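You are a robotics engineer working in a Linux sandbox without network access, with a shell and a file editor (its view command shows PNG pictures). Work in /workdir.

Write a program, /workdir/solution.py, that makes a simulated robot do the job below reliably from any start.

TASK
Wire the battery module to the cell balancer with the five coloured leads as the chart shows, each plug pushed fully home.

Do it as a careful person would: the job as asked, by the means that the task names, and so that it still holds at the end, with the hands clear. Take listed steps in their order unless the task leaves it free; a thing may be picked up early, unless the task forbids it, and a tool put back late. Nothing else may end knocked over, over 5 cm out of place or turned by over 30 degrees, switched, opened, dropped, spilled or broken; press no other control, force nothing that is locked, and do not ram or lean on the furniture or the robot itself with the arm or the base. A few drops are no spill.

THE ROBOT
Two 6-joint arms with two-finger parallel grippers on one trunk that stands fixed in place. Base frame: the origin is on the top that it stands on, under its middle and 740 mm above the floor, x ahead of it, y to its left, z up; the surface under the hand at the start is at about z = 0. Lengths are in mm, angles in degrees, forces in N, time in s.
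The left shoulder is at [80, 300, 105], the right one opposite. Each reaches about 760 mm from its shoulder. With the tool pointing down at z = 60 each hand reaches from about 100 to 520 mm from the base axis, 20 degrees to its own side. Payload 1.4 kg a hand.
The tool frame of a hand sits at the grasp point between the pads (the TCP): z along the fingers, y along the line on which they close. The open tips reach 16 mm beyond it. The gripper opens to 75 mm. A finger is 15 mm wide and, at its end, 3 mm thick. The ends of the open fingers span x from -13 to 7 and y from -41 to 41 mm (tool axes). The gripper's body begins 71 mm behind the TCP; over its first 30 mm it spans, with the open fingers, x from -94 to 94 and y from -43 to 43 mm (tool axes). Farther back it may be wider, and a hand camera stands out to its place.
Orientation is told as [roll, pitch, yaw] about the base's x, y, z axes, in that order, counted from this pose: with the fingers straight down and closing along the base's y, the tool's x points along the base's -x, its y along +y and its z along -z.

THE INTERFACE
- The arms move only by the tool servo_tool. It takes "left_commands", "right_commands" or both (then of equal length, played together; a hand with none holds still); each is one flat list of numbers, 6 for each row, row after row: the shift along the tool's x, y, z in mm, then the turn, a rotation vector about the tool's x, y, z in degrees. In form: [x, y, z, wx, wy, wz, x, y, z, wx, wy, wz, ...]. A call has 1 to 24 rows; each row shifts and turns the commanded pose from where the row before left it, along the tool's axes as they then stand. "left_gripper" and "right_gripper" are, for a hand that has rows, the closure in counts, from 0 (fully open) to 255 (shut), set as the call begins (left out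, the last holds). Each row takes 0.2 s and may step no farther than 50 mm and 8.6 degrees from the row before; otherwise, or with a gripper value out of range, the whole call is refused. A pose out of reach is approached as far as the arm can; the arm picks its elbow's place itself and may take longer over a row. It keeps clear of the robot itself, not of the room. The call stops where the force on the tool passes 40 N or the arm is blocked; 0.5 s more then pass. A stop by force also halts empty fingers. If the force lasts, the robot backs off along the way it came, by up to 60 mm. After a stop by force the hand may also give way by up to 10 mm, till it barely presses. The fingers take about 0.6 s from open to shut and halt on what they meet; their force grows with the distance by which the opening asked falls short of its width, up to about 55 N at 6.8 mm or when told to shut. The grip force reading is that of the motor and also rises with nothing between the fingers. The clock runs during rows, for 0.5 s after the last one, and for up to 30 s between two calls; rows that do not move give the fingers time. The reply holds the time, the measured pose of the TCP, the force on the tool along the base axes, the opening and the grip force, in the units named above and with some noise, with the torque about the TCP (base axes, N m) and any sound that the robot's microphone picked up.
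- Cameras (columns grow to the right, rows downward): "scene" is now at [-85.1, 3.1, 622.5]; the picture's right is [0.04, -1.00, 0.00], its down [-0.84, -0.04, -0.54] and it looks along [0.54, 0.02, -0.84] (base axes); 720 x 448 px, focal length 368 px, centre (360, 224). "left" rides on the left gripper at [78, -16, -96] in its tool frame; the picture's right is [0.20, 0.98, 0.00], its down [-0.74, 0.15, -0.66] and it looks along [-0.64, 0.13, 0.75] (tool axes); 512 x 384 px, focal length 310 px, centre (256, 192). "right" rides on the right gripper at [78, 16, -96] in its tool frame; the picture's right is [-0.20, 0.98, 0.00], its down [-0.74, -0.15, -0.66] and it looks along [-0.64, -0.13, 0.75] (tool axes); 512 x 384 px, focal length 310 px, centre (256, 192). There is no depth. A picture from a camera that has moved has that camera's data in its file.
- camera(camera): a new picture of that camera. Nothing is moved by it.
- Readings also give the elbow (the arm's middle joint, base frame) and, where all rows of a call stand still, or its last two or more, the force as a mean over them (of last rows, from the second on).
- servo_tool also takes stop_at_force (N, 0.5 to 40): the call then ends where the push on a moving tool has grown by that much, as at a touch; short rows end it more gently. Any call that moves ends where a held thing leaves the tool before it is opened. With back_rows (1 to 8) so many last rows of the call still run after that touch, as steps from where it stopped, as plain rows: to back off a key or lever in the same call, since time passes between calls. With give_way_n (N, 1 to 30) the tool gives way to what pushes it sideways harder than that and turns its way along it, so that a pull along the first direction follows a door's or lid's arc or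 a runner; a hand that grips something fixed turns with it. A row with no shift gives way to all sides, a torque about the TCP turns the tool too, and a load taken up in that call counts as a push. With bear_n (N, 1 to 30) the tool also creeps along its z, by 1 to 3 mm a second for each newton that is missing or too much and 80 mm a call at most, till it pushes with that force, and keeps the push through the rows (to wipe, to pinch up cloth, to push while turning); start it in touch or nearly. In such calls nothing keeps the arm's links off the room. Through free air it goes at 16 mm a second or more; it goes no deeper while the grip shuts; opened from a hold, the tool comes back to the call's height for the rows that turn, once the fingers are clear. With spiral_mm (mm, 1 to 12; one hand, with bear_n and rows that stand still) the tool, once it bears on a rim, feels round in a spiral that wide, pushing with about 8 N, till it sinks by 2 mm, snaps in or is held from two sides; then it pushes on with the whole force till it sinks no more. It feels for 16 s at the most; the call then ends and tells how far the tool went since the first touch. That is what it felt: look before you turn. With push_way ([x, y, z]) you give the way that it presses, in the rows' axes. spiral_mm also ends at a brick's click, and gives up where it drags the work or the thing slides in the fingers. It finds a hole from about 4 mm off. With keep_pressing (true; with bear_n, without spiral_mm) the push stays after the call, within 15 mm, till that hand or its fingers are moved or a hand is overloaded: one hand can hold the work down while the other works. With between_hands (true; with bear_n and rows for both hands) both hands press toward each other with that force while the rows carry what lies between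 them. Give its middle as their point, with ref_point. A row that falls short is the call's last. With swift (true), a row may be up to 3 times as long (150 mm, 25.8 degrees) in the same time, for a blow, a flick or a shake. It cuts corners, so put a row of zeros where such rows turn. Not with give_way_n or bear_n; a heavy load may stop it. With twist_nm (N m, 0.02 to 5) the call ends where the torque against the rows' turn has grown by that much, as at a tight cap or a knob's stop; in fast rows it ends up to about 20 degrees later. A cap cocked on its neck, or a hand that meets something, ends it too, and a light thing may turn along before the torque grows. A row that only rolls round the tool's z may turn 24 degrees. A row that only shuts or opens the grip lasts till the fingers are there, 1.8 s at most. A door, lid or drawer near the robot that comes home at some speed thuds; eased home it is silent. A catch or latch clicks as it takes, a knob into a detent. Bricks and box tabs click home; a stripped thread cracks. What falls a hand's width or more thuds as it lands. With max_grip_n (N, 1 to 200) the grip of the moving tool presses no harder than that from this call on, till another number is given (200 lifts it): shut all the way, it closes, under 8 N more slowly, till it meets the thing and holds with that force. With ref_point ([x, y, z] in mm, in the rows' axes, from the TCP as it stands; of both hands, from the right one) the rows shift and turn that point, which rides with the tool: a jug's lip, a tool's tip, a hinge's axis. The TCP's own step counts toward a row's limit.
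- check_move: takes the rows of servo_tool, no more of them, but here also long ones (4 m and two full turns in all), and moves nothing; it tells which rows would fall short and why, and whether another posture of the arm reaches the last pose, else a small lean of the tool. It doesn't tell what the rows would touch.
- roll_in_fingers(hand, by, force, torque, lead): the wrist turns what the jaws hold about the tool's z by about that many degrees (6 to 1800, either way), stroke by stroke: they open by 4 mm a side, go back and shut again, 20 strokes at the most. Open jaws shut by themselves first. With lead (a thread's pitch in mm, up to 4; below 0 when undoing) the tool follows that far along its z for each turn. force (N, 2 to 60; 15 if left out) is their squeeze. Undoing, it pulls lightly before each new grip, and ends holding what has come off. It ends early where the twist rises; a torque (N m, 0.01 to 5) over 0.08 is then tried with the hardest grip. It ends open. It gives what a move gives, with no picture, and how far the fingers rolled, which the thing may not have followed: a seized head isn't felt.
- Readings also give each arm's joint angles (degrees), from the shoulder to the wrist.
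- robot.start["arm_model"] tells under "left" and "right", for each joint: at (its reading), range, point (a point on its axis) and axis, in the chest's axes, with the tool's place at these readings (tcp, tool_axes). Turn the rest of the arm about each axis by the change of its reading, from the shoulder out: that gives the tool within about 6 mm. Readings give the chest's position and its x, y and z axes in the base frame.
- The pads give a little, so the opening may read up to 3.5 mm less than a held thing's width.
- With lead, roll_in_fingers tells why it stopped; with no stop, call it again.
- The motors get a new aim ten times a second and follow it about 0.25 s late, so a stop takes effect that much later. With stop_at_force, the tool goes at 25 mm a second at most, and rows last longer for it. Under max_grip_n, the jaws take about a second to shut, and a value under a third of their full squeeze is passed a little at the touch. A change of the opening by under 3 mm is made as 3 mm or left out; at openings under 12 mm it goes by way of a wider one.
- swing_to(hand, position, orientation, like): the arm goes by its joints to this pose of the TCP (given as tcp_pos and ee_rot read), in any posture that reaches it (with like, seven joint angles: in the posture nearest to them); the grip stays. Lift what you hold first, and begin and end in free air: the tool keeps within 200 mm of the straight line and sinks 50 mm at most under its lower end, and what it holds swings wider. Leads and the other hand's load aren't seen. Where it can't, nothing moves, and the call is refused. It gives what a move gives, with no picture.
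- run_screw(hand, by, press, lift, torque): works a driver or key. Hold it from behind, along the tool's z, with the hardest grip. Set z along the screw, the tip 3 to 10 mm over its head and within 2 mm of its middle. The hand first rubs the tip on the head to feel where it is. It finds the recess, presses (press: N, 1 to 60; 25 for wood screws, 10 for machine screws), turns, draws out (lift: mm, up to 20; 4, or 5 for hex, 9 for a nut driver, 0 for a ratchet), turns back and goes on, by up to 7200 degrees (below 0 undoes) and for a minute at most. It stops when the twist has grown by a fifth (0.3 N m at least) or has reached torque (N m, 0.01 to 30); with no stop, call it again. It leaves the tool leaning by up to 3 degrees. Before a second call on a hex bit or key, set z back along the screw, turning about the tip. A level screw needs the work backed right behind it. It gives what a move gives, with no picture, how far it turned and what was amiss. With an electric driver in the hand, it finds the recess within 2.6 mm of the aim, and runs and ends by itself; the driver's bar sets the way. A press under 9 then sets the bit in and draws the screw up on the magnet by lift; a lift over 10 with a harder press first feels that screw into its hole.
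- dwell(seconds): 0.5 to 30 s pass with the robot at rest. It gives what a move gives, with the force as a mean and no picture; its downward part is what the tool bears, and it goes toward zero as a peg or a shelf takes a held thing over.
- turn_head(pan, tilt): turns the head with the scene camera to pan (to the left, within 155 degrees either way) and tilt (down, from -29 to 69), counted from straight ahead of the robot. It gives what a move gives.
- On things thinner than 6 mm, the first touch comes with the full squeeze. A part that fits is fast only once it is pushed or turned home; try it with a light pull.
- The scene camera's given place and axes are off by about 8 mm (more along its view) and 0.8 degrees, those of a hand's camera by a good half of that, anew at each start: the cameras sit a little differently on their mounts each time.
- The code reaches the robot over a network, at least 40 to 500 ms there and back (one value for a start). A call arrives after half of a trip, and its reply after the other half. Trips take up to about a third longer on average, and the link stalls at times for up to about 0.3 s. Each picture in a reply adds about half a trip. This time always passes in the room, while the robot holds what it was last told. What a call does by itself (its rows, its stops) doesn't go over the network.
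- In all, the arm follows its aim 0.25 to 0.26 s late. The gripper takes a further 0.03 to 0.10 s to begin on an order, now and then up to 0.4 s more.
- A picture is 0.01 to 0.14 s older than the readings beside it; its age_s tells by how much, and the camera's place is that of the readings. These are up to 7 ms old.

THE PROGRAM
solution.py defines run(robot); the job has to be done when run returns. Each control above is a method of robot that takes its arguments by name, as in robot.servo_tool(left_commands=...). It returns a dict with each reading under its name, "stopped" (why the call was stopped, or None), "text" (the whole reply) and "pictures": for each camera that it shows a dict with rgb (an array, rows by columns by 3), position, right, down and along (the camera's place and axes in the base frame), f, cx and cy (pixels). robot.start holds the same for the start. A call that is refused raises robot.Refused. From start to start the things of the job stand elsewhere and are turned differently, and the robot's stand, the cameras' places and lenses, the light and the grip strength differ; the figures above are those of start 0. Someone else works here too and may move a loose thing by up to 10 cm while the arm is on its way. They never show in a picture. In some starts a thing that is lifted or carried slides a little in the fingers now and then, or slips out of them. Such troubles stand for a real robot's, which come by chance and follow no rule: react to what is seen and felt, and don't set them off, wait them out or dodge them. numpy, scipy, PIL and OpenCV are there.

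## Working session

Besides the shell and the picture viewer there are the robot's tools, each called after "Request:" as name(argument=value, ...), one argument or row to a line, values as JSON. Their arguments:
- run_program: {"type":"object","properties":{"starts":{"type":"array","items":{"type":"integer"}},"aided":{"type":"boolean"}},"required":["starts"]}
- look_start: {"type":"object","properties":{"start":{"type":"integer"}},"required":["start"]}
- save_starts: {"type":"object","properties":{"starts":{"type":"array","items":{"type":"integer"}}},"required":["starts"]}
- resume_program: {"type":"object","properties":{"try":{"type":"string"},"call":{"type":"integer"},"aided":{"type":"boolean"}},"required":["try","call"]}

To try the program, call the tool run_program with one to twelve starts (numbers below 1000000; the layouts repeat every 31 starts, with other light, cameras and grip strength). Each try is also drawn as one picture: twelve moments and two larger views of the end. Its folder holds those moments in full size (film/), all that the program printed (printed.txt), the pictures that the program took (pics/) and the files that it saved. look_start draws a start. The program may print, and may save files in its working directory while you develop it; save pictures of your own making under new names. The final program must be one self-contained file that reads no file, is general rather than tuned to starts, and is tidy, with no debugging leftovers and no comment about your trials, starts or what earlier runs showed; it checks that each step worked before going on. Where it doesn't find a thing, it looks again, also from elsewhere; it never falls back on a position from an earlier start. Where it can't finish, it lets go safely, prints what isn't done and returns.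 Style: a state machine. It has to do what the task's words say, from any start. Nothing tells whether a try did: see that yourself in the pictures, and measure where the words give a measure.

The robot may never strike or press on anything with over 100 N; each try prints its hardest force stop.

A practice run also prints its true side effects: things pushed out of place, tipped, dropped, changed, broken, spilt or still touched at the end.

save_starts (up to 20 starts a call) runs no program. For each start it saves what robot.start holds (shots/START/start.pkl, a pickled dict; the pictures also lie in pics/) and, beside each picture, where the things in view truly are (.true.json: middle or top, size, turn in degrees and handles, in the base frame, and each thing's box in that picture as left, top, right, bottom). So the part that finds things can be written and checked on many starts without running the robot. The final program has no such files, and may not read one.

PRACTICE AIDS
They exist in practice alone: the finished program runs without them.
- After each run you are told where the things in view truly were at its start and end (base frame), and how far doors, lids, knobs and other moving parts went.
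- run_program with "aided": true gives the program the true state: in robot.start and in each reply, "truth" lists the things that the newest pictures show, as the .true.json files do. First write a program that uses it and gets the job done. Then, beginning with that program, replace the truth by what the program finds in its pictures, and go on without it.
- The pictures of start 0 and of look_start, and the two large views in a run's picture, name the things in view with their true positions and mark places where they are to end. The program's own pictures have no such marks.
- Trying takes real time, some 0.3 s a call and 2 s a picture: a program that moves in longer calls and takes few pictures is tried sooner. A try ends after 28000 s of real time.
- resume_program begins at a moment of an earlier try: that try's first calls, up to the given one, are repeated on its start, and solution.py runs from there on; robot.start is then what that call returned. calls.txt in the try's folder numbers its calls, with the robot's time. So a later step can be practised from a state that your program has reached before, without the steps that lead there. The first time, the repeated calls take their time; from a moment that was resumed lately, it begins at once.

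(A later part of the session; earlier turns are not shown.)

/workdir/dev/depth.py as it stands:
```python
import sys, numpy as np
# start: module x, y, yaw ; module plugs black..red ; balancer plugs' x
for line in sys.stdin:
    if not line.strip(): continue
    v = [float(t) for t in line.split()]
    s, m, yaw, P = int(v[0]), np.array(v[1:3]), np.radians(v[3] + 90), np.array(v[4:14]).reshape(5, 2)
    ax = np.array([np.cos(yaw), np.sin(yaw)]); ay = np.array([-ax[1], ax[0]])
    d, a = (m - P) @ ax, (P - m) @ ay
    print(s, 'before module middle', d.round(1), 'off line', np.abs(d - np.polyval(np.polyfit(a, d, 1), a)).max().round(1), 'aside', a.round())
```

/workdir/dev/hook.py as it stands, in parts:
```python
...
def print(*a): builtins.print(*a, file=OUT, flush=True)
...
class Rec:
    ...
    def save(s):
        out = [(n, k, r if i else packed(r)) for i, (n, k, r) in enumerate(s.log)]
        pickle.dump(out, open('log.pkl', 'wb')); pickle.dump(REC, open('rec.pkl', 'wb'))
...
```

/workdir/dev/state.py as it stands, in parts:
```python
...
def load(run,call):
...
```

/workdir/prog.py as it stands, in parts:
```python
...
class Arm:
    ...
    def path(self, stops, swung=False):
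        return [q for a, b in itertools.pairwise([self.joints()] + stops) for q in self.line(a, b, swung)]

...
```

Request:
run_program(
  starts=[1039,1042,1045,1047,1048,1052,1054,1056],
  aided=false,
)

```text
start 1039: the program ran to its end; ended at 767 s after 445 calls; force stops 0; side effects: none; picture: runs/041_start1039/film.png
truly, at the start (base frame, mm): black balance lead middle [296.0, 166.0, 2.0]; black banana plug middle [398.0, 207.0, 6.0], turned -87.0 degrees; black banana plug middle [402.0, 138.0, 6.0], turned -87.0 degrees; white balance lead middle [161.0, 34.0, 2.0]; white banana plug middle [262.0, 78.0, 6.0], turned -85.0 degrees; white banana plug middle [268.0, 8.0, 6.0], turned -85.0 degrees; yellow balance lead middle [348.0, 434.0, 2.0]; yellow banana plug middle [457.0, 416.0, 6.0], turned -118.0 degrees; yellow banana plug middle [424.0, 355.0, 6.0], turned -118.0 degrees; blue balance lead middle [399.0, -176.0, 2.0]; blue banana plug middle [513.0, -194.0, 6.0], turned -128.0 degrees; blue banana plug middle [470.0, -249.0, 6.0], turned -128.0 degrees; red balance lead middle [250.0, 25.0, 3.0]; red banana plug middle [348.0, 75.0, 6.0], turned -82.0 degrees; red banana plug middle [357.0, 6.0, 6.0], turned -82.0 degrees; tapped module middle [523.0, 180.0, 57.0], turned -89.0 degrees
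truly, at the end (base frame, mm): black balance lead middle [340.0, 144.0, 19.0]; black banana plug middle [445.0, 247.0, 40.0], turned -89.0 degrees; black banana plug middle [410.0, 30.0, 40.0], turned -90.0 degrees; white balance lead middle [340.0, 111.0, 21.0]; white banana plug middle [445.0, 213.0, 40.0], turned -89.0 degrees; white banana plug middle [410.0, -4.0, 40.0], turned -90.0 degrees; yellow balance lead middle [350.0, 80.0, 30.0]; yellow banana plug middle [410.0, -38.0, 40.0], turned -90.0 degrees; yellow banana plug middle [446.0, 179.0, 40.0], turned -89.0 degrees; blue balance lead middle [350.0, 42.0, 35.0]; blue banana plug middle [410.0, -72.0, 40.0], turned -90.0 degrees; blue banana plug middle [446.0, 145.0, 40.0], turned -89.0 degrees; red balance lead middle [341.0, 8.0, 18.0]; red banana plug middle [447.0, 111.0, 40.0], turned -89.0 degrees; red banana plug middle [410.0, -106.0, 40.0], turned -90.0 degrees
let_go: a pose is out of reach
All ten plugs are home.

start 1042: the program ran to its end; ended at 2212 s after 1234 calls; force stops 1, the hardest at 51 N; side effects: none; picture: runs/041_start1042/film.png
truly, at the start (base frame, mm): black balance lead middle [239.0, 98.0, 2.0]; black banana plug middle [348.0, 112.0, 6.0], turned -101.0 degrees; black banana plug middle [334.0, 44.0, 6.0], turned -101.0 degrees; white balance lead middle [226.0, -108.0, 4.0]; white banana plug middle [335.0, -123.0, 6.0], turned -117.0 degrees; white banana plug middle [303.0, -185.0, 6.0], turned -115.0 degrees; yellow balance lead middle [315.0, 202.0, 2.0]; yellow banana plug middle [373.0, 295.0, 6.0], turned -51.0 degrees; yellow banana plug middle [417.0, 241.0, 6.0], turned -51.0 degrees; blue balance lead middle [330.0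, -290.0, 2.0]; blue banana plug middle [440.0, -279.0, 6.0], turned -102.0 degrees; blue banana plug middle [425.0, -347.0, 6.0], turned -102.0 degrees; red balance lead middle [240.0, -58.0, 2.0]; red banana plug middle [337.0, -8.0, 6.0], turned -81.0 degrees; red banana plug middle [350.0, -77.0, 6.0], turned -83.0 degrees; tapped module middle [520.0, 83.0, 57.0], turned -77.0 degrees
truly, at the end (base frame, mm): black balance lead middle [382.0, 52.0, 22.0]; black banana plug middle [432.0, 135.0, 40.0], turned 102.0 degrees; black banana plug middle [410.0, -70.0, 40.0], turned -90.0 degrees; white balance lead middle [382.0, 33.0, 24.0]; white banana plug middle [410.0, -104.0, 40.0], turned -90.0 degrees; white banana plug middle [439.0, 101.0, 40.0], turned 102.0 degrees; yellow balance lead middle [352.0, -37.0, 31.0]; yellow banana plug middle [410.0, -138.0, 40.0], turned -90.0 degrees; yellow banana plug middle [446.0, 68.0, 40.0], turned -78.0 degrees; blue balance lead middle [350.0, -64.0, 37.0]; blue banana plug middle [410.0, -172.0, 40.0], turned -90.0 degrees; blue banana plug middle [453.0, 35.0, 40.0], turned -78.0 degrees; red balance lead middle [346.0, -98.0, 21.0]; red banana plug middle [460.0, 2.0, 40.0], turned -78.0 degrees; red banana plug middle [410.0, -206.0, 40.0], turned -90.0 degrees
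enter: the plug has slipped in the fingers
carry: the lead is caught
carry: the lead is caught
carry: the lead is caught
carry: the lead is caught
carry: the lead is caught
carry: the lead is caught
draw_clear: the lead is caught
carry: the lead is caught
carry: the socket isn't where it was seen
The white plug hasn't snapped into the module yet.
regrip: the plug can't be made out in its socket
regrip: the plug can't be made out in its socket
carry: the plug has slipped in the fingers
All ten plugs are home.

start 1045: the program ran to its end; ended at 775 s after 460 calls; force stops 0; side effects: none; picture: runs/041_start1045/film.png
truly, at the start (base frame, mm): black balance lead middle [221.0, 99.0, 2.0]; black banana plug middle [324.0, 140.0, 6.0], turned -87.0 degrees; black banana plug middle [327.0, 70.0, 6.0], turned -87.0 degrees; white balance lead middle [203.0, -176.0, 2.0]; white banana plug middle [301.0, -125.0, 6.0], turned -81.0 degrees; white banana plug middle [311.0, -194.0, 6.0], turned -81.0 degrees; yellow balance lead middle [346.0, 211.0, 2.0]; yellow banana plug middle [410.0, 300.0, 6.0], turned -55.0 degrees; yellow banana plug middle [451.0, 243.0, 6.0], turned -55.0 degrees; blue balance lead middle [279.0, -302.0, 2.0]; blue banana plug middle [372.0, -243.0, 6.0], turned -76.0 degrees; blue banana plug middle [389.0, -311.0, 6.0], turned -76.0 degrees; red balance lead middle [204.0, -37.0, 2.0]; red banana plug middle [306.0, 4.0, 6.0], turned -87.0 degrees; red banana plug middle [310.0, -65.0, 6.0], turned -87.0 degrees; tapped module middle [484.0, 88.0, 57.0], turned -83.0 degrees
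truly, at the end (base frame, mm): black balance lead middle [316.0, 34.0, 20.0]; black banana plug middle [400.0, 147.0, 40.0], turned -83.0 degrees; black banana plug middle [410.0, -70.0, 40.0], turned -90.0 degrees; white balance lead middle [331.0, -5.0, 34.0]; white banana plug middle [410.0, -104.0, 40.0], turned -90.0 degrees; white banana plug middle [403.0, 113.0, 40.0], turned -83.0 degrees; yellow balance lead middle [329.0, -28.0, 31.0]; yellow banana plug middle [410.0, -138.0, 40.0], turned -91.0 degrees; yellow banana plug middle [407.0, 79.0, 40.0], turned -83.0 degrees; blue balance lead middle [334.0, -62.0, 32.0]; blue banana plug middle [410.0, -172.0, 40.0], turned -90.0 degrees; blue banana plug middle [411.0, 45.0, 40.0], turned -82.0 degrees; red balance lead middle [324.0, -99.0, 18.0]; red banana plug middle [415.0, 11.0, 40.0], turned -83.0 degrees; red banana plug middle [410.0, -206.0, 40.0], turned -90.0 degrees
The white plug hasn't snapped into the balancer yet.
All ten plugs are home.

start 1047: the program ran to its end; ended at 929 s after 571 calls; force stops 0; side effects: none; picture: runs/041_start1047/film.png
truly, at the start (base frame, mm): black balance lead middle [212.0, 110.0, 2.0]; black banana plug middle [322.0, 114.0, 6.0], turned -107.0 degrees; black banana plug middle [302.0, 47.0, 6.0], turned -107.0 degrees; white balance lead middle [215.0, -109.0, 3.0]; white banana plug middle [325.0, -118.0, 6.0], turned -112.0 degrees; white banana plug middle [296.0, -182.0, 6.0], turned -115.0 degrees; yellow balance lead middle [342.0, 249.0, 2.0]; yellow banana plug middle [447.0, 282.0, 6.0], turned -91.0 degrees; yellow banana plug middle [446.0, 212.0, 6.0], turned -91.0 degrees; blue balance lead middle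 [367.0, -294.0, 2.0]; blue banana plug middle [470.0, -255.0, 6.0], turned -88.0 degrees; blue banana plug middle [472.0, -324.0, 6.0], turned -88.0 degrees; red balance lead middle [209.0, -35.0, 3.0]; red banana plug middle [313.0, 5.0, 6.0], turned -88.0 degrees; red banana plug middle [314.0, -66.0, 6.0], turned -86.0 degrees; tapped module middle [472.0, 83.0, 57.0], turned -91.0 degrees
truly, at the end (base frame, mm): black balance lead middle [316.0, 40.0, 20.0]; black banana plug middle [396.0, 152.0, 40.0], turned -90.0 degrees; black banana plug middle [410.0, -70.0, 40.0], turned -90.0 degrees; white balance lead middle [316.0, 7.0, 21.0]; white banana plug middle [395.0, 118.0, 40.0], turned -90.0 degrees; white banana plug middle [410.0, -104.0, 40.0], turned -90.0 degrees; yellow balance lead middle [326.0, -24.0, 33.0]; yellow banana plug middle [410.0, -138.0, 40.0], turned -90.0 degrees; yellow banana plug middle [395.0, 84.0, 40.0], turned -90.0 degrees; blue balance lead middle [327.0, -57.0, 30.0]; blue banana plug middle [410.0, -172.0, 40.0], turned -90.0 degrees; blue banana plug middle [394.0, 50.0, 40.0], turned -90.0 degrees; red balance lead middle [316.0, -96.0, 17.0]; red banana plug middle [394.0, 16.0, 40.0], turned -91.0 degrees; red banana plug middle [410.0, -206.0, 40.0], turned -90.0 degrees
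All ten plugs are home.

start 1048: the program ran to its end; ended at 899 s after 536 calls; force stops 0; side effects: none; picture: runs/041_start1048/film.png
truly, at the start (base frame, mm): black balance lead middle [229.0, 150.0, 2.0]; black banana plug middle [336.0, 178.0, 6.0], turned -94.0 degrees; black banana plug middle [331.0, 108.0, 6.0], turned -94.0 degrees; white balance lead middle [186.0, -85.0, 3.0]; white banana plug middle [286.0, -60.0, 6.0], turned -99.0 degrees; white banana plug middle [292.0, -122.0, 6.0], turned -92.0 degrees; yellow balance lead middle [319.0, 333.0, 2.0]; yellow banana plug middle [429.0, 329.0, 6.0], turned -111.0 degrees; yellow banana plug middle [404.0, 264.0, 6.0], turned -111.0 degrees; blue balance lead middle [377.0, -220.0, 2.0]; blue banana plug middle [493.0, -208.0, 6.0], turned -115.0 degrees; blue banana plug middle [464.0, -271.0, 6.0], turned -115.0 degrees; red balance lead middle [245.0, 0.0, 4.0]; red banana plug middle [337.0, 62.0, 6.0], turned -75.0 degrees; red banana plug middle [354.0, -6.0, 6.0], turned -75.0 degrees; tapped module middle [472.0, 124.0, 57.0], turned -93.0 degrees
truly, at the end (base frame, mm): black balance lead middle [325.0, 105.0, 22.0]; black banana plug middle [399.0, 196.0, 40.0], turned -93.0 degrees; black banana plug middle [410.0, -20.0, 40.0], turned -90.0 degrees; white balance lead middle [341.0, 60.0, 32.0]; white banana plug middle [397.0, 162.0, 40.0], turned -92.0 degrees; white banana plug middle [410.0, -54.0, 40.0], turned -90.0 degrees; yellow balance lead middle [323.0, 24.0, 30.0]; yellow banana plug middle [410.0, -88.0, 40.0], turned -91.0 degrees; yellow banana plug middle [396.0, 128.0, 40.0], turned -93.0 degrees; blue balance lead middle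 [325.0, -14.0, 30.0]; blue banana plug middle [410.0, -122.0, 40.0], turned -90.0 degrees; blue banana plug middle [394.0, 94.0, 40.0], turned -92.0 degrees; red balance lead middle [330.0, -26.0, 17.0]; red banana plug middle [392.0, 60.0, 40.0], turned -93.0 degrees; red banana plug middle [410.0, -156.0, 40.0], turned -90.0 degrees
The white plug hasn't snapped into the balancer yet.
draw_clear: the lead is caught
draw_clear: the lead is caught
All ten plugs are home.

start 1052: the program ran to its end; ended at 973 s after 575 calls; force stops 0; side effects: none; picture: runs/041_start1052/film.png
truly, at the start (base frame, mm): black balance lead middle [349.0, 252.0, 3.0]; black banana plug middle [447.0, 213.0, 6.0], turned -128.0 degrees; black banana plug middle [415.0, 162.0, 6.0], turned -132.0 degrees; white balance lead middle [203.0, 71.0, 2.0]; white banana plug middle [307.0, 37.0, 6.0], turned -127.0 degrees; white banana plug middle [266.0, -19.0, 6.0], turned -127.0 degrees; yellow balance lead middle [511.0, 359.0, 2.0]; yellow banana plug middle [592.0, 284.0, 6.0], turned -151.0 degrees; yellow banana plug middle [531.0, 251.0, 6.0], turned -151.0 degrees; blue balance lead middle [150.0, -45.0, 2.0]; blue banana plug middle [251.0, -88.0, 6.0], turned -132.0 degrees; blue banana plug middle [205.0, -140.0, 6.0], turned -132.0 degrees; red balance lead middle [298.0, 177.0, 2.0]; red banana plug middle [389.0, 117.0, 6.0], turned -141.0 degrees; red banana plug middle [334.0, 73.0, 6.0], turned -142.0 degrees; tapped module middle [568.0, 64.0, 57.0], turned -117.0 degrees
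truly, at the end (base frame, mm): black balance lead middle [383.0, 133.0, 27.0]; black banana plug middle [530.0, 159.0, 40.0], turned -117.0 degrees; black banana plug middle [382.0, 14.0, 40.0], turned -135.0 degrees; white balance lead middle [369.0, 121.0, 21.0]; white banana plug middle [515.0, 129.0, 40.0], turned -116.0 degrees; white banana plug middle [358.0, -10.0, 40.0], turned -135.0 degrees; yellow balance lead middle [362.0, 83.0, 33.0]; yellow banana plug middle [334.0, -34.0, 40.0], turned -135.0 degrees; yellow banana plug middle [499.0, 99.0, 40.0], turned -117.0 degrees; blue balance lead middle [341.0, 62.0, 36.0]; blue banana plug middle [310.0, -58.0, 40.0], turned -135.0 degrees; blue banana plug middle [484.0, 68.0, 40.0], turned -117.0 degrees; red balance lead middle [315.0, 40.0, 18.0]; red banana plug middle [469.0, 38.0, 40.0], turned -117.0 degrees; red banana plug middle [286.0, -82.0, 40.0], turned -135.0 degrees
The white plug hasn't snapped into the balancer yet.
lift: the hand is held back
enter: the plug has slipped in the fingers
All ten plugs are home.

start 1054: the program ran to its end; ended at 912 s after 476 calls; force stops 0; side effects: none; picture: runs/041_start1054/film.png
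truly, at the start (base frame, mm): black balance lead middle [173.0, 129.0, 2.0]; black banana plug middle [279.0, 155.0, 6.0], turned -95.0 degrees; black banana plug middle [274.0, 86.0, 6.0], turned -95.0 degrees; white balance lead middle [139.0, -25.0, 4.0]; white banana plug middle [240.0, 18.0, 6.0], turned -85.0 degrees; white banana plug middle [246.0, -51.0, 6.0], turned -85.0 degrees; yellow balance lead middle [299.0, 389.0, 2.0]; yellow banana plug middle [407.0, 372.0, 6.0], turned -117.0 degrees; yellow banana plug middle [375.0, 310.0, 6.0], turned -117.0 degrees; blue balance lead middle [330.0, -330.0, 2.0]; blue banana plug middle [399.0, -245.0, 6.0], turned -57.0 degrees; blue banana plug middle [437.0, -303.0, 6.0], turned -57.0 degrees; red balance lead middle [201.0, 20.0, 2.0]; red banana plug middle [305.0, 55.0, 6.0], turned -90.0 degrees; red banana plug middle [305.0, -15.0, 6.0], turned -90.0 degrees; tapped module middle [463.0, 122.0, 57.0], turned -93.0 degrees
truly, at the end (base frame, mm): black balance lead middle [287.0, 94.0, 19.0]; black banana plug middle [389.0, 194.0, 40.0], turned -92.0 degrees; black banana plug middle [360.0, -20.0, 40.0], turned -90.0 degrees; white balance lead middle [305.0, 63.0, 26.0]; white banana plug middle [360.0, -54.0, 40.0], turned -90.0 degrees; white banana plug middle [387.0, 160.0, 40.0], turned -92.0 degrees; yellow balance lead middle [290.0, 37.0, 37.0]; yellow banana plug middle [360.0, -88.0, 40.0], turned -90.0 degrees; yellow banana plug middle [386.0, 126.0, 40.0], turned -93.0 degrees; blue balance lead middle [290.0, -12.0, 31.0]; blue banana plug middle [360.0, -122.0, 40.0], turned -90.0 degrees; blue banana plug middle [384.0, 91.0, 40.0], turned -92.0 degrees; red balance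 lead middle [285.0, -44.0, 16.0]; red banana plug middle [382.0, 58.0, 40.0], turned -93.0 degrees; red banana plug middle [360.0, -156.0, 40.0], turned -90.0 degrees
All ten plugs are home.

start 1056: the program ran to its end; ended at 1122 s after 665 calls; force stops 0; side effects: none; picture: runs/041_start1056/film.png
truly, at the start (base frame, mm): black balance lead middle [273.0, 57.0, 2.0]; black banana plug middle [380.0, 79.0, 6.0], turned -97.0 degrees; black banana plug middle [372.0, 10.0, 6.0], turned -97.0 degrees; white balance lead middle [248.0, -161.0, 2.0]; white banana plug middle [358.0, -160.0, 6.0], turned -108.0 degrees; white banana plug middle [336.0, -227.0, 6.0], turned -108.0 degrees; yellow balance lead middle [291.0, 280.0, 2.0]; yellow banana plug middle [400.0, 260.0, 6.0], turned -119.0 degrees; yellow banana plug middle [366.0, 199.0, 6.0], turned -119.0 degrees; blue balance lead middle [348.0, -304.0, 2.0]; blue banana plug middle [462.0, -313.0, 6.0], turned -122.0 degrees; blue banana plug middle [425.0, -372.0, 6.0], turned -122.0 degrees; red balance lead middle [230.0, -101.0, 4.0]; red banana plug middle [324.0, -42.0, 6.0], turned -77.0 degrees; red banana plug middle [339.0, -110.0, 6.0], turned -75.0 degrees; tapped module middle [524.0, 23.0, 57.0], turned -85.0 degrees
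truly, at the end (base frame, mm): black balance lead middle [335.0, -14.0, 19.0]; black banana plug middle [441.0, 83.0, 40.0], turned -85.0 degrees; black banana plug middle [410.0, -120.0, 40.0], turned -90.0 degrees; white balance lead middle [336.0, -51.0, 20.0]; white banana plug middle [444.0, 50.0, 40.0], turned -85.0 degrees; white banana plug middle [410.0, -154.0, 40.0], turned -90.0 degrees; yellow balance lead middle [352.0, -87.0, 33.0]; yellow banana plug middle [410.0, -188.0, 40.0], turned -90.0 degrees; yellow banana plug middle [447.0, 16.0, 40.0], turned -85.0 degrees; blue balance lead middle [338.0, -121.0, 28.0]; blue banana plug middle [450.0, -18.0, 40.0], turned -85.0 degrees; blue banana plug middle [410.0, -222.0, 40.0], turned -90.0 degrees; red balance lead middle [342.0, -146.0, 19.0]; red banana plug middle [453.0, -52.0, 40.0], turned -85.0 degrees; red banana plug middle [410.0, -256.0, 40.0], turned -90.0 degrees
All ten plugs are home.
```

```bash
cd /workdir && md5sum solution.py runs/040_start1032/solution.py runs/041_start1056/solution.py && python3 dev/depth.py <<'E'
1031 487 87 -84 404 147 407 113 411 79 414 45 418 12
1032 516 175 -83 431 233 435 199 439 165 444 131 448 98
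1033 487 78 -90 410 146 411 112 411 78 410 44 410 10
1034 525 129 -88 446 195 447 161 448 127 449 93 450 59
1035 525 81 -84 441 140 445 106 448 72 452 39 455 5
1036 494 126 -85 412 187 414 153 417 120 420 85 423 52
1037 486 76 -92 411 147 410 113 409 79 407 45 406 11
1038 469 81 -89 391 148 391 114 392 80 392 46 392 12
1039 523 180 -89 445 247 445 213 446 179 446 145 447 111
1042 520 83 -77 432 135 439 101 446 68 453 35 460 2
1045 484 88 -83 400 147 403 113 407 79 411 45 415 11
1047 472 83 -91 396 152 395 118 395 84 394 50 394 16
1048 472 124 -93 399 196 397 162 396 128 394 94 392 60
1052 568 64 -117 530 159 515 129 499 99 484 68 469 38
1054 463 122 -93 389 194 387 160 386 126 384 91 382 58
1056 524 23 -85 441 83 444 50 447 16 450 -18 453 -52
E
python3 - <<'E'
from PIL import Image, ImageDraw
import glob
ds = sorted(glob.glob('/workdir/runs/04[01]_start*'))
ims = [Image.open(sorted(glob.glob(d + '/film/*.png'))[-1]).convert('RGB') for d in ds]
W, H = 400, 250
out = Image.new('RGB', (4 * W, 4 * H))
for i, (d, im) in enumerate(zip(ds, ims)):
    w, h = im.size
    t = im.crop((int(.25 * w), int(.1 * h), int(.75 * w), int(.6 * h))).resize((W, H), Image.LANCZOS)
    ImageDraw.Draw(t).text((4, 4), d[-4:], fill='red'); out.paste(t, (i % 4 * W, i // 4 * H))
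out.save('/workdir/tmp/ends_040_041.png')
E
ls runs/041_start1042/pics | grep scene.png | sort -n | tr '\n' ' '; grep -v "servo_tool$\|camera$\|turn_head$" runs/041_start1042/calls.txt | head
```

```text
40a70098d568d2bab303c458a6ca99c3  solution.py
40a70098d568d2bab303c458a6ca99c3  runs/040_start1032/solution.py
40a70098d568d2bab303c458a6ca99c3  runs/041_start1056/solution.py
1031 before module middle [76.3 76.8 76.4 77.  76.5] off line 0.3 aside [ 68.  34.  -0. -34. -67.]
1032 before module middle [77.3 77.5 77.6 76.8 76.9] off line 0.4 aside [ 68.  34.  -1. -35. -68.]
1033 before module middle [77. 76. 76. 77. 77.] off line 0.6 aside [ 68.  34.   0. -34. -68.]
1034 before module middle [76.6 76.8 77.  77.2 77.4] off line 0.0 aside [ 69.  35.   1. -33. -67.]
1035 before module middle [77.4 76.9 77.5 77.  77.6] off line 0.3 aside [ 67.  33.  -1. -34. -68.]
1036 before module middle [76.4 77.3 77.2 77.3 77.2] off line 0.4 aside [ 68.  34.   1. -34. -68.]
1037 before module middle [77.4 77.2 77.1 77.9 77.7] off line 0.4 aside [ 68.  34.   0. -34. -68.]
1038 before module middle [76.8 77.4 77.  77.6 78.2] off line 0.4 aside [ 68.  34.   0. -34. -68.]
1039 before module middle [76.8 77.4 77.  77.6 77.2] off line 0.3 aside [ 68.  34.   0. -34. -68.]
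1042 before module middle [74.  74.9 75.5 76.1 76.7] off line 0.1 aside [ 70.  36.   2. -32. -65.]
1045 before module middle [76.2 77.3 77.5 77.7 77.9] off line 0.4 aside [ 69.  35.   0. -34. -68.]
1047 before module middle [77.2 77.6 77.  77.4 76.8] off line 0.3 aside [ 68.  34.  -0. -34. -68.]
1048 before module middle [76.7 76.9 76.1 76.3 76.5] off line 0.4 aside [ 68.  34.   0. -34. -68.]
1052 before module middle [77.  76.7 77.4 76.7 76.4] off line 0.5 aside [ 67.  34.  -0. -35. -68.]
1054 before module middle [77.7 77.9 77.1 77.3 77.5] off line 0.4 aside [ 68.  34.  -0. -35. -68.]
1056 before module middle [77.5 77.3 77.3 77.3 77.3] off line 0.0 aside [ 67.  34.  -0. -34. -69.]
000_scene.png 008_scene.png 010_scene.png 039_scene.png 076_scene.png 133_scene.png 156_scene.png 177_scene.png 241_scene.png 295_scene.png 326_scene.png 360_scene.png 376_scene.png 398_scene.png 443_scene.png 473_scene.png 495_scene.png 512_scene.png 540_scene.png 559_scene.png 580_scene.png 606_scene.png 630_scene.png 632_scene.png 660_scene.png 680_scene.png 695_scene.png 711_scene.png 739_scene.png 794_scene.png 810_scene.png 812_scene.png 815_scene.png 840_scene.png 884_scene.png 892_scene.png 899_scene.png 931_scene.png 963_scene.png 1016_scene.png 1035_scene.png 1067_scene.png 1103_scene.png 1136_scene.png 1171_scene.png 1207_scene.png 
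```

View /workdir/tmp/ends_040_041.png

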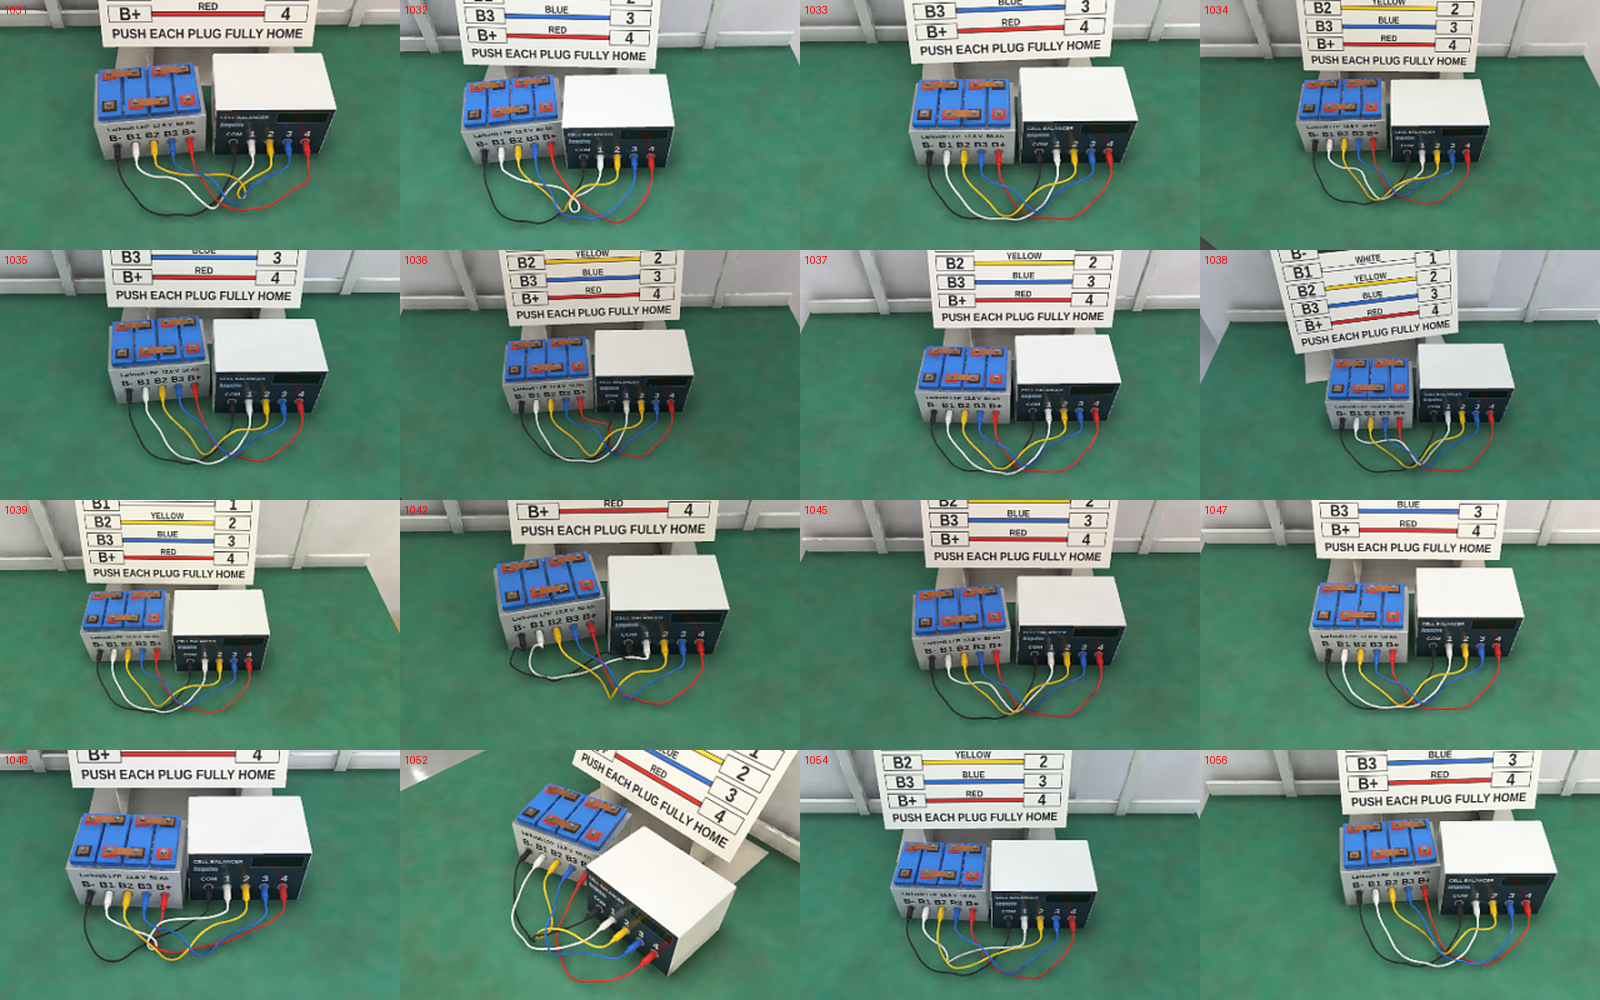

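View /workdir/runs/041_start1042/film.png

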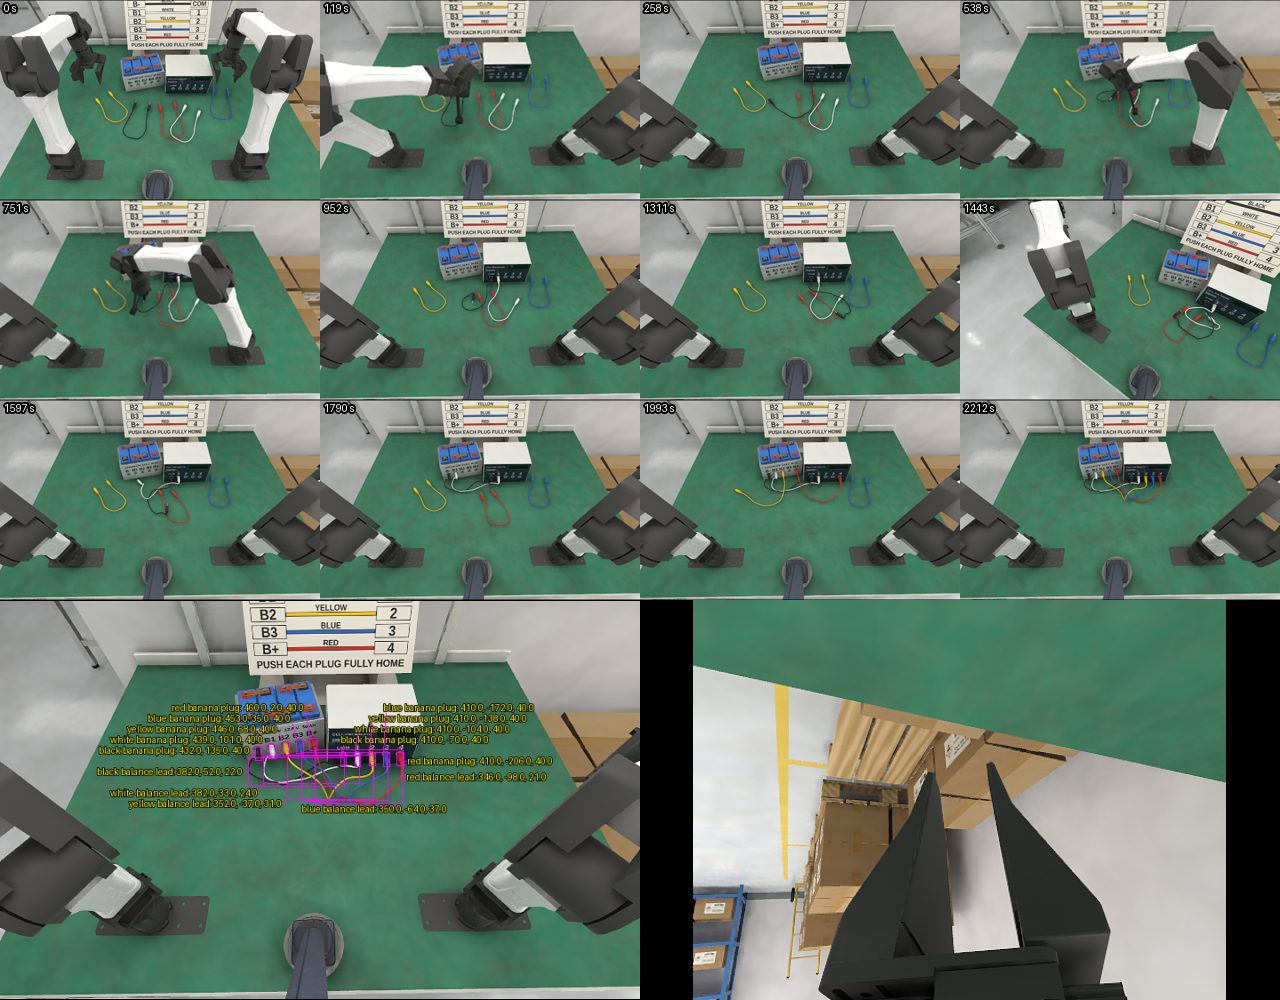

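```bash
cd /workdir && python3 - <<'E'
import cv2,numpy as np
r='/workdir/runs/041_start1042/pics/'
ns='039 076 133 156 177 241 295 326 360 398 473 540 606 680 739 884'.split()
a=[]
for n in ns:
    im=cv2.resize(cv2.imread(r+n+'_scene.png')[120:320,230:510],(392,280),interpolation=cv2.INTER_CUBIC); cv2.putText(im,n,(3,14),0,.5,(0,255,255)); a.append(im)
cv2.imwrite('/workdir/tmp/a.png',np.vstack([np.hstack(a[i:i+4]) for i in range(0,16,4)]))
E
```

```text
(no output)
```

View /workdir/tmp/a.png

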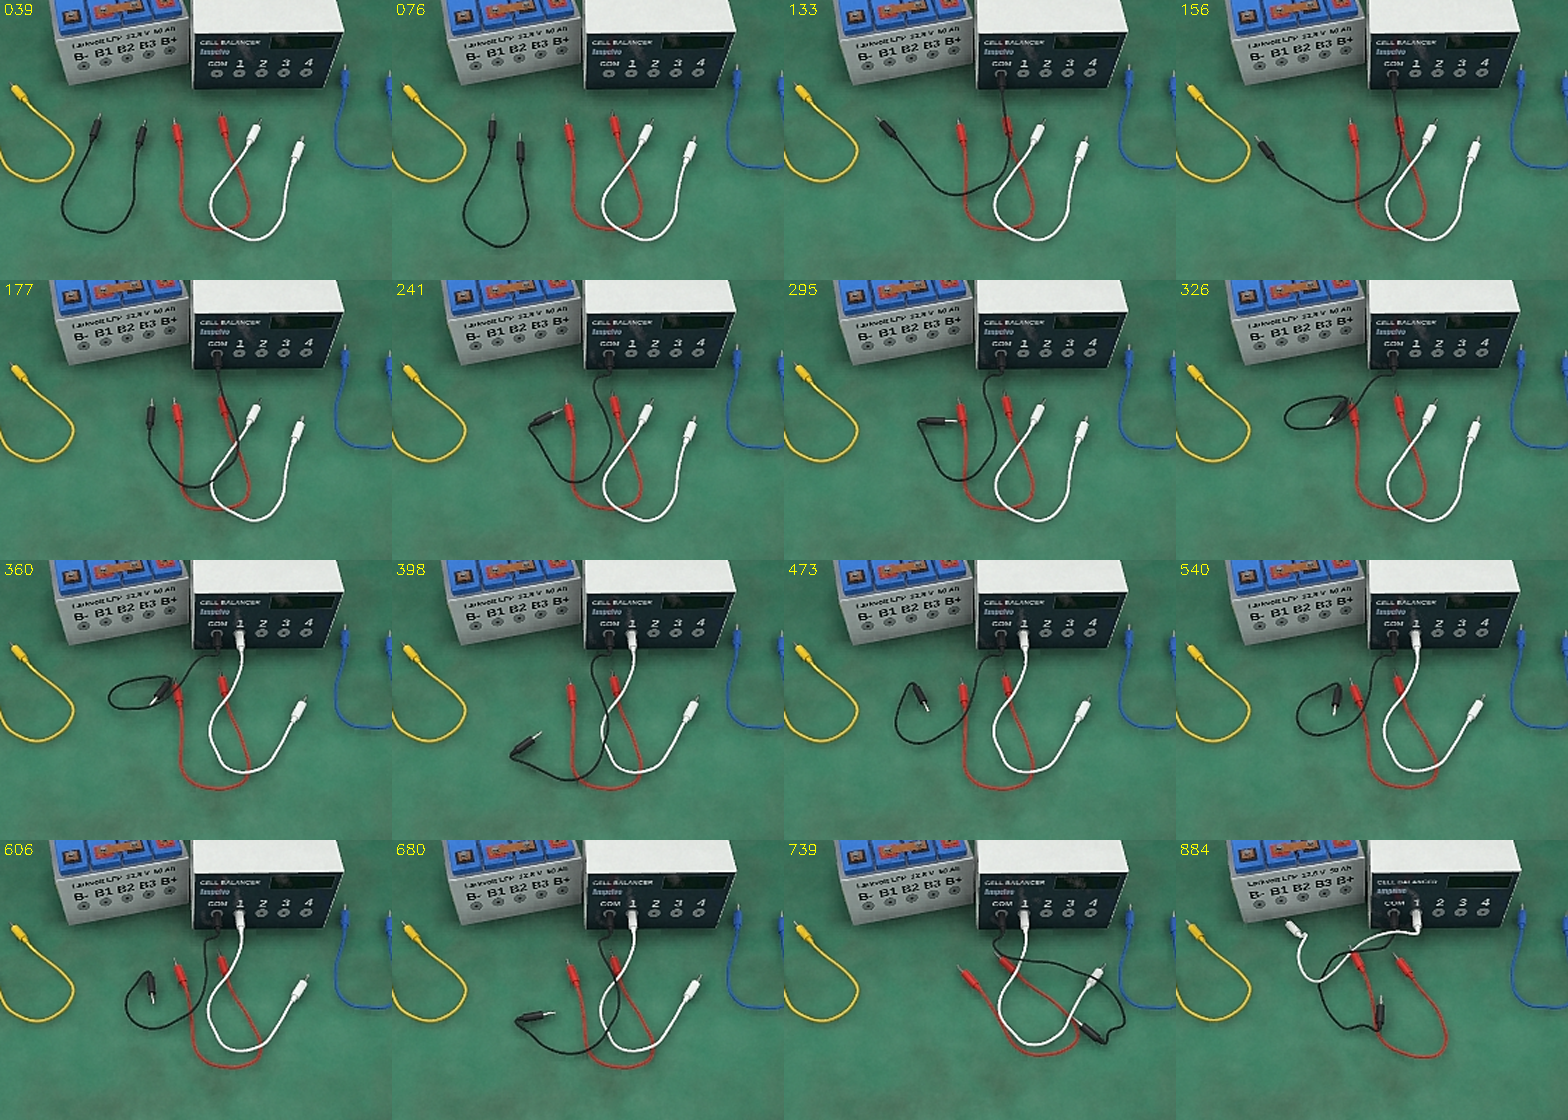

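```bash
cd /workdir && python3 - <<'E'
import glob,json,os
r='/workdir/runs/041_start1042/pics/'
fs=sorted(glob.glob(r+'*.json'),key=lambda f:int(os.path.basename(f).split('_')[0]))
for f in fs:
    b=os.path.basename(f); n=int(b.split('_')[0])
    if 133<=n<=326 and 'true' not in b:
        p=json.load(open(f)); print(b[:-5],[round(v) for v in p['position']] if 'scene' not in b else '',end='; ')
E
echo; sed -n 120,225p runs/041_start1042/calls.txt | awk '{printf "%s:%s%s ", $1,$2,substr($4,1,1)}'; ls runs/041_start1042/film
```

```text
133_scene ; 156_scene ; 177_scene ; 180_left [190, 12, 122]; 182_left [196, 22, 50]; 241_scene ; 244_left [232, 142, 125]; 246_left [235, 134, 52]; 295_scene ; 326_scene ; 
120:240.8s 121:242.0s 122:243.2s 123:244.4s 124:245.6s 125:246.7s 126:248.3s 127:250.1s 128:255.7s 129:257.7s 130:257.8c 131:266.9s 132:268.9s 133:270.7s 134:272.5s 135:274.3s 136:275.9s 137:277.1s 138:278.3s 139:279.5s 140:280.7s 141:281.9s 142:283.1s 143:284.4s 144:285.4s 145:287.0s 146:288.6s 147:294.0s 148:295.4s 149:295.5c 150:302.2s 151:303.4s 152:303.5c 153:306.6s 154:306.8c 155:308.5s 156:310.1s 157:311.5s 158:313.1s 159:315.3s 160:317.8s 161:318.9s 162:320.1s 163:321.3s 164:322.5s 165:323.9s 166:325.1s 167:326.3s 168:327.5s 169:328.7s 170:329.9s 171:331.1s 172:332.3s 173:333.5s 174:334.7s 175:335.9s 176:337.1s 177:338.3s 178:339.5s 179:340.7s 180:341.9s 181:342.9s 182:344.3s 183:345.6s 184:346.8s 185:348.1s 186:349.3s 187:350.5s 188:351.7s 189:352.9s 190:354.1s 191:355.7s 192:356.9s 193:358.1s 194:359.3s 195:360.5s 196:361.7s 197:362.9s 198:364.1s 199:365.3s 200:366.5s 201:367.7s 202:368.9s 203:370.1s 204:371.7s 205:373.3s 206:375.1s 207:380.6s 208:382.2s 209:382.3c 210:389.3s 211:391.1s 212:391.2c 213:394.5s 214:394.6c 215:396.3s 216:397.9s 217:399.4s 218:401.0s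 219:403.2s 220:405.2s 221:406.4s 222:407.6s 223:408.9s 224:410.2s 225:411.4s 00_0s.png
01_119s.png
02_258s.png
03_538s.png
04_751s.png
05_952s.png
06_1311s.png
07_1443s.png
08_1597s.png
09_1790s.png
10_1993s.png
11_2212s.png
```

```bash
cd /workdir && python3 - <<'E'
import cv2,numpy as np,glob
fs=[f for f in sorted(glob.glob('/workdir/runs/041_start1042/film/*.png')) if f.endswith(('538s.png','751s.png'))]
cv2.imwrite('/workdir/tmp/a.png',np.hstack([cv2.resize(cv2.imread(f)[60:280,180:460],(770,605),interpolation=cv2.INTER_CUBIC) for f in fs]))
E
```

```text
(no output)
```

View /workdir/tmp/a.png

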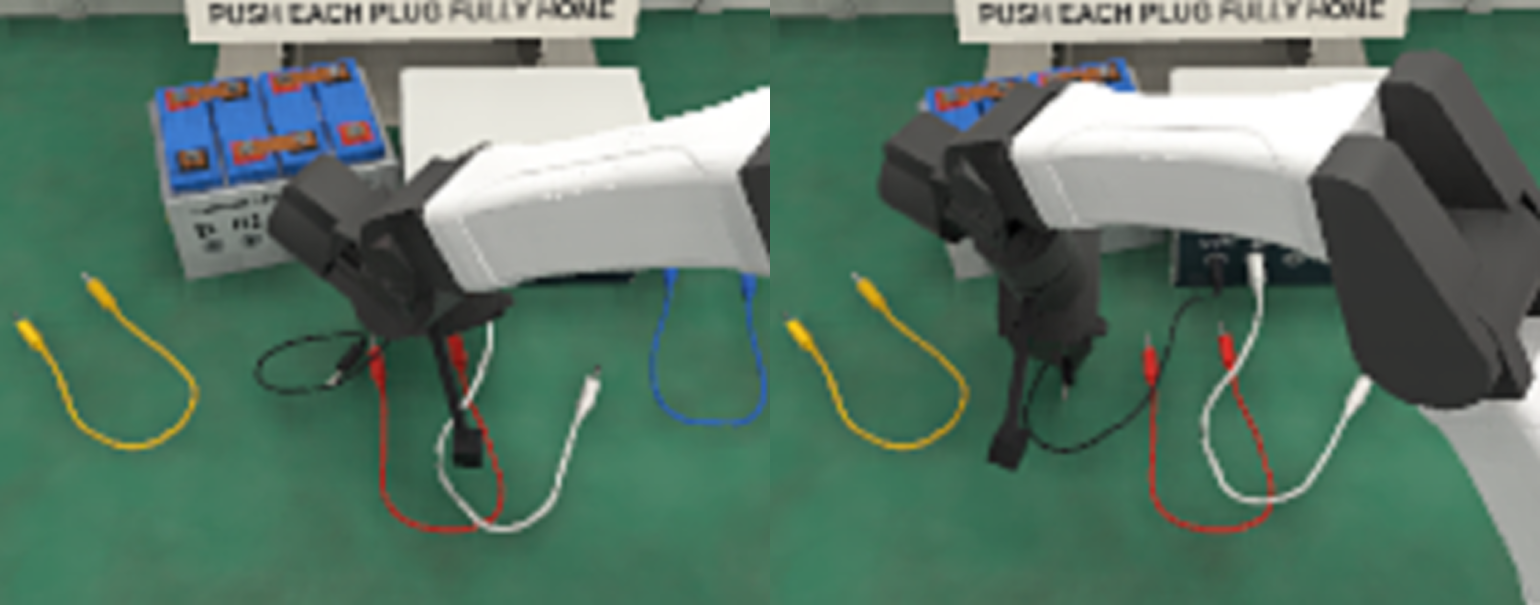

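Request:
save_starts(
  starts=[1042],
)

```text
shots/1042: start.pkl, pics/000_scene.true.json, pics/000_right.true.json, pics/000_left.true.json
```

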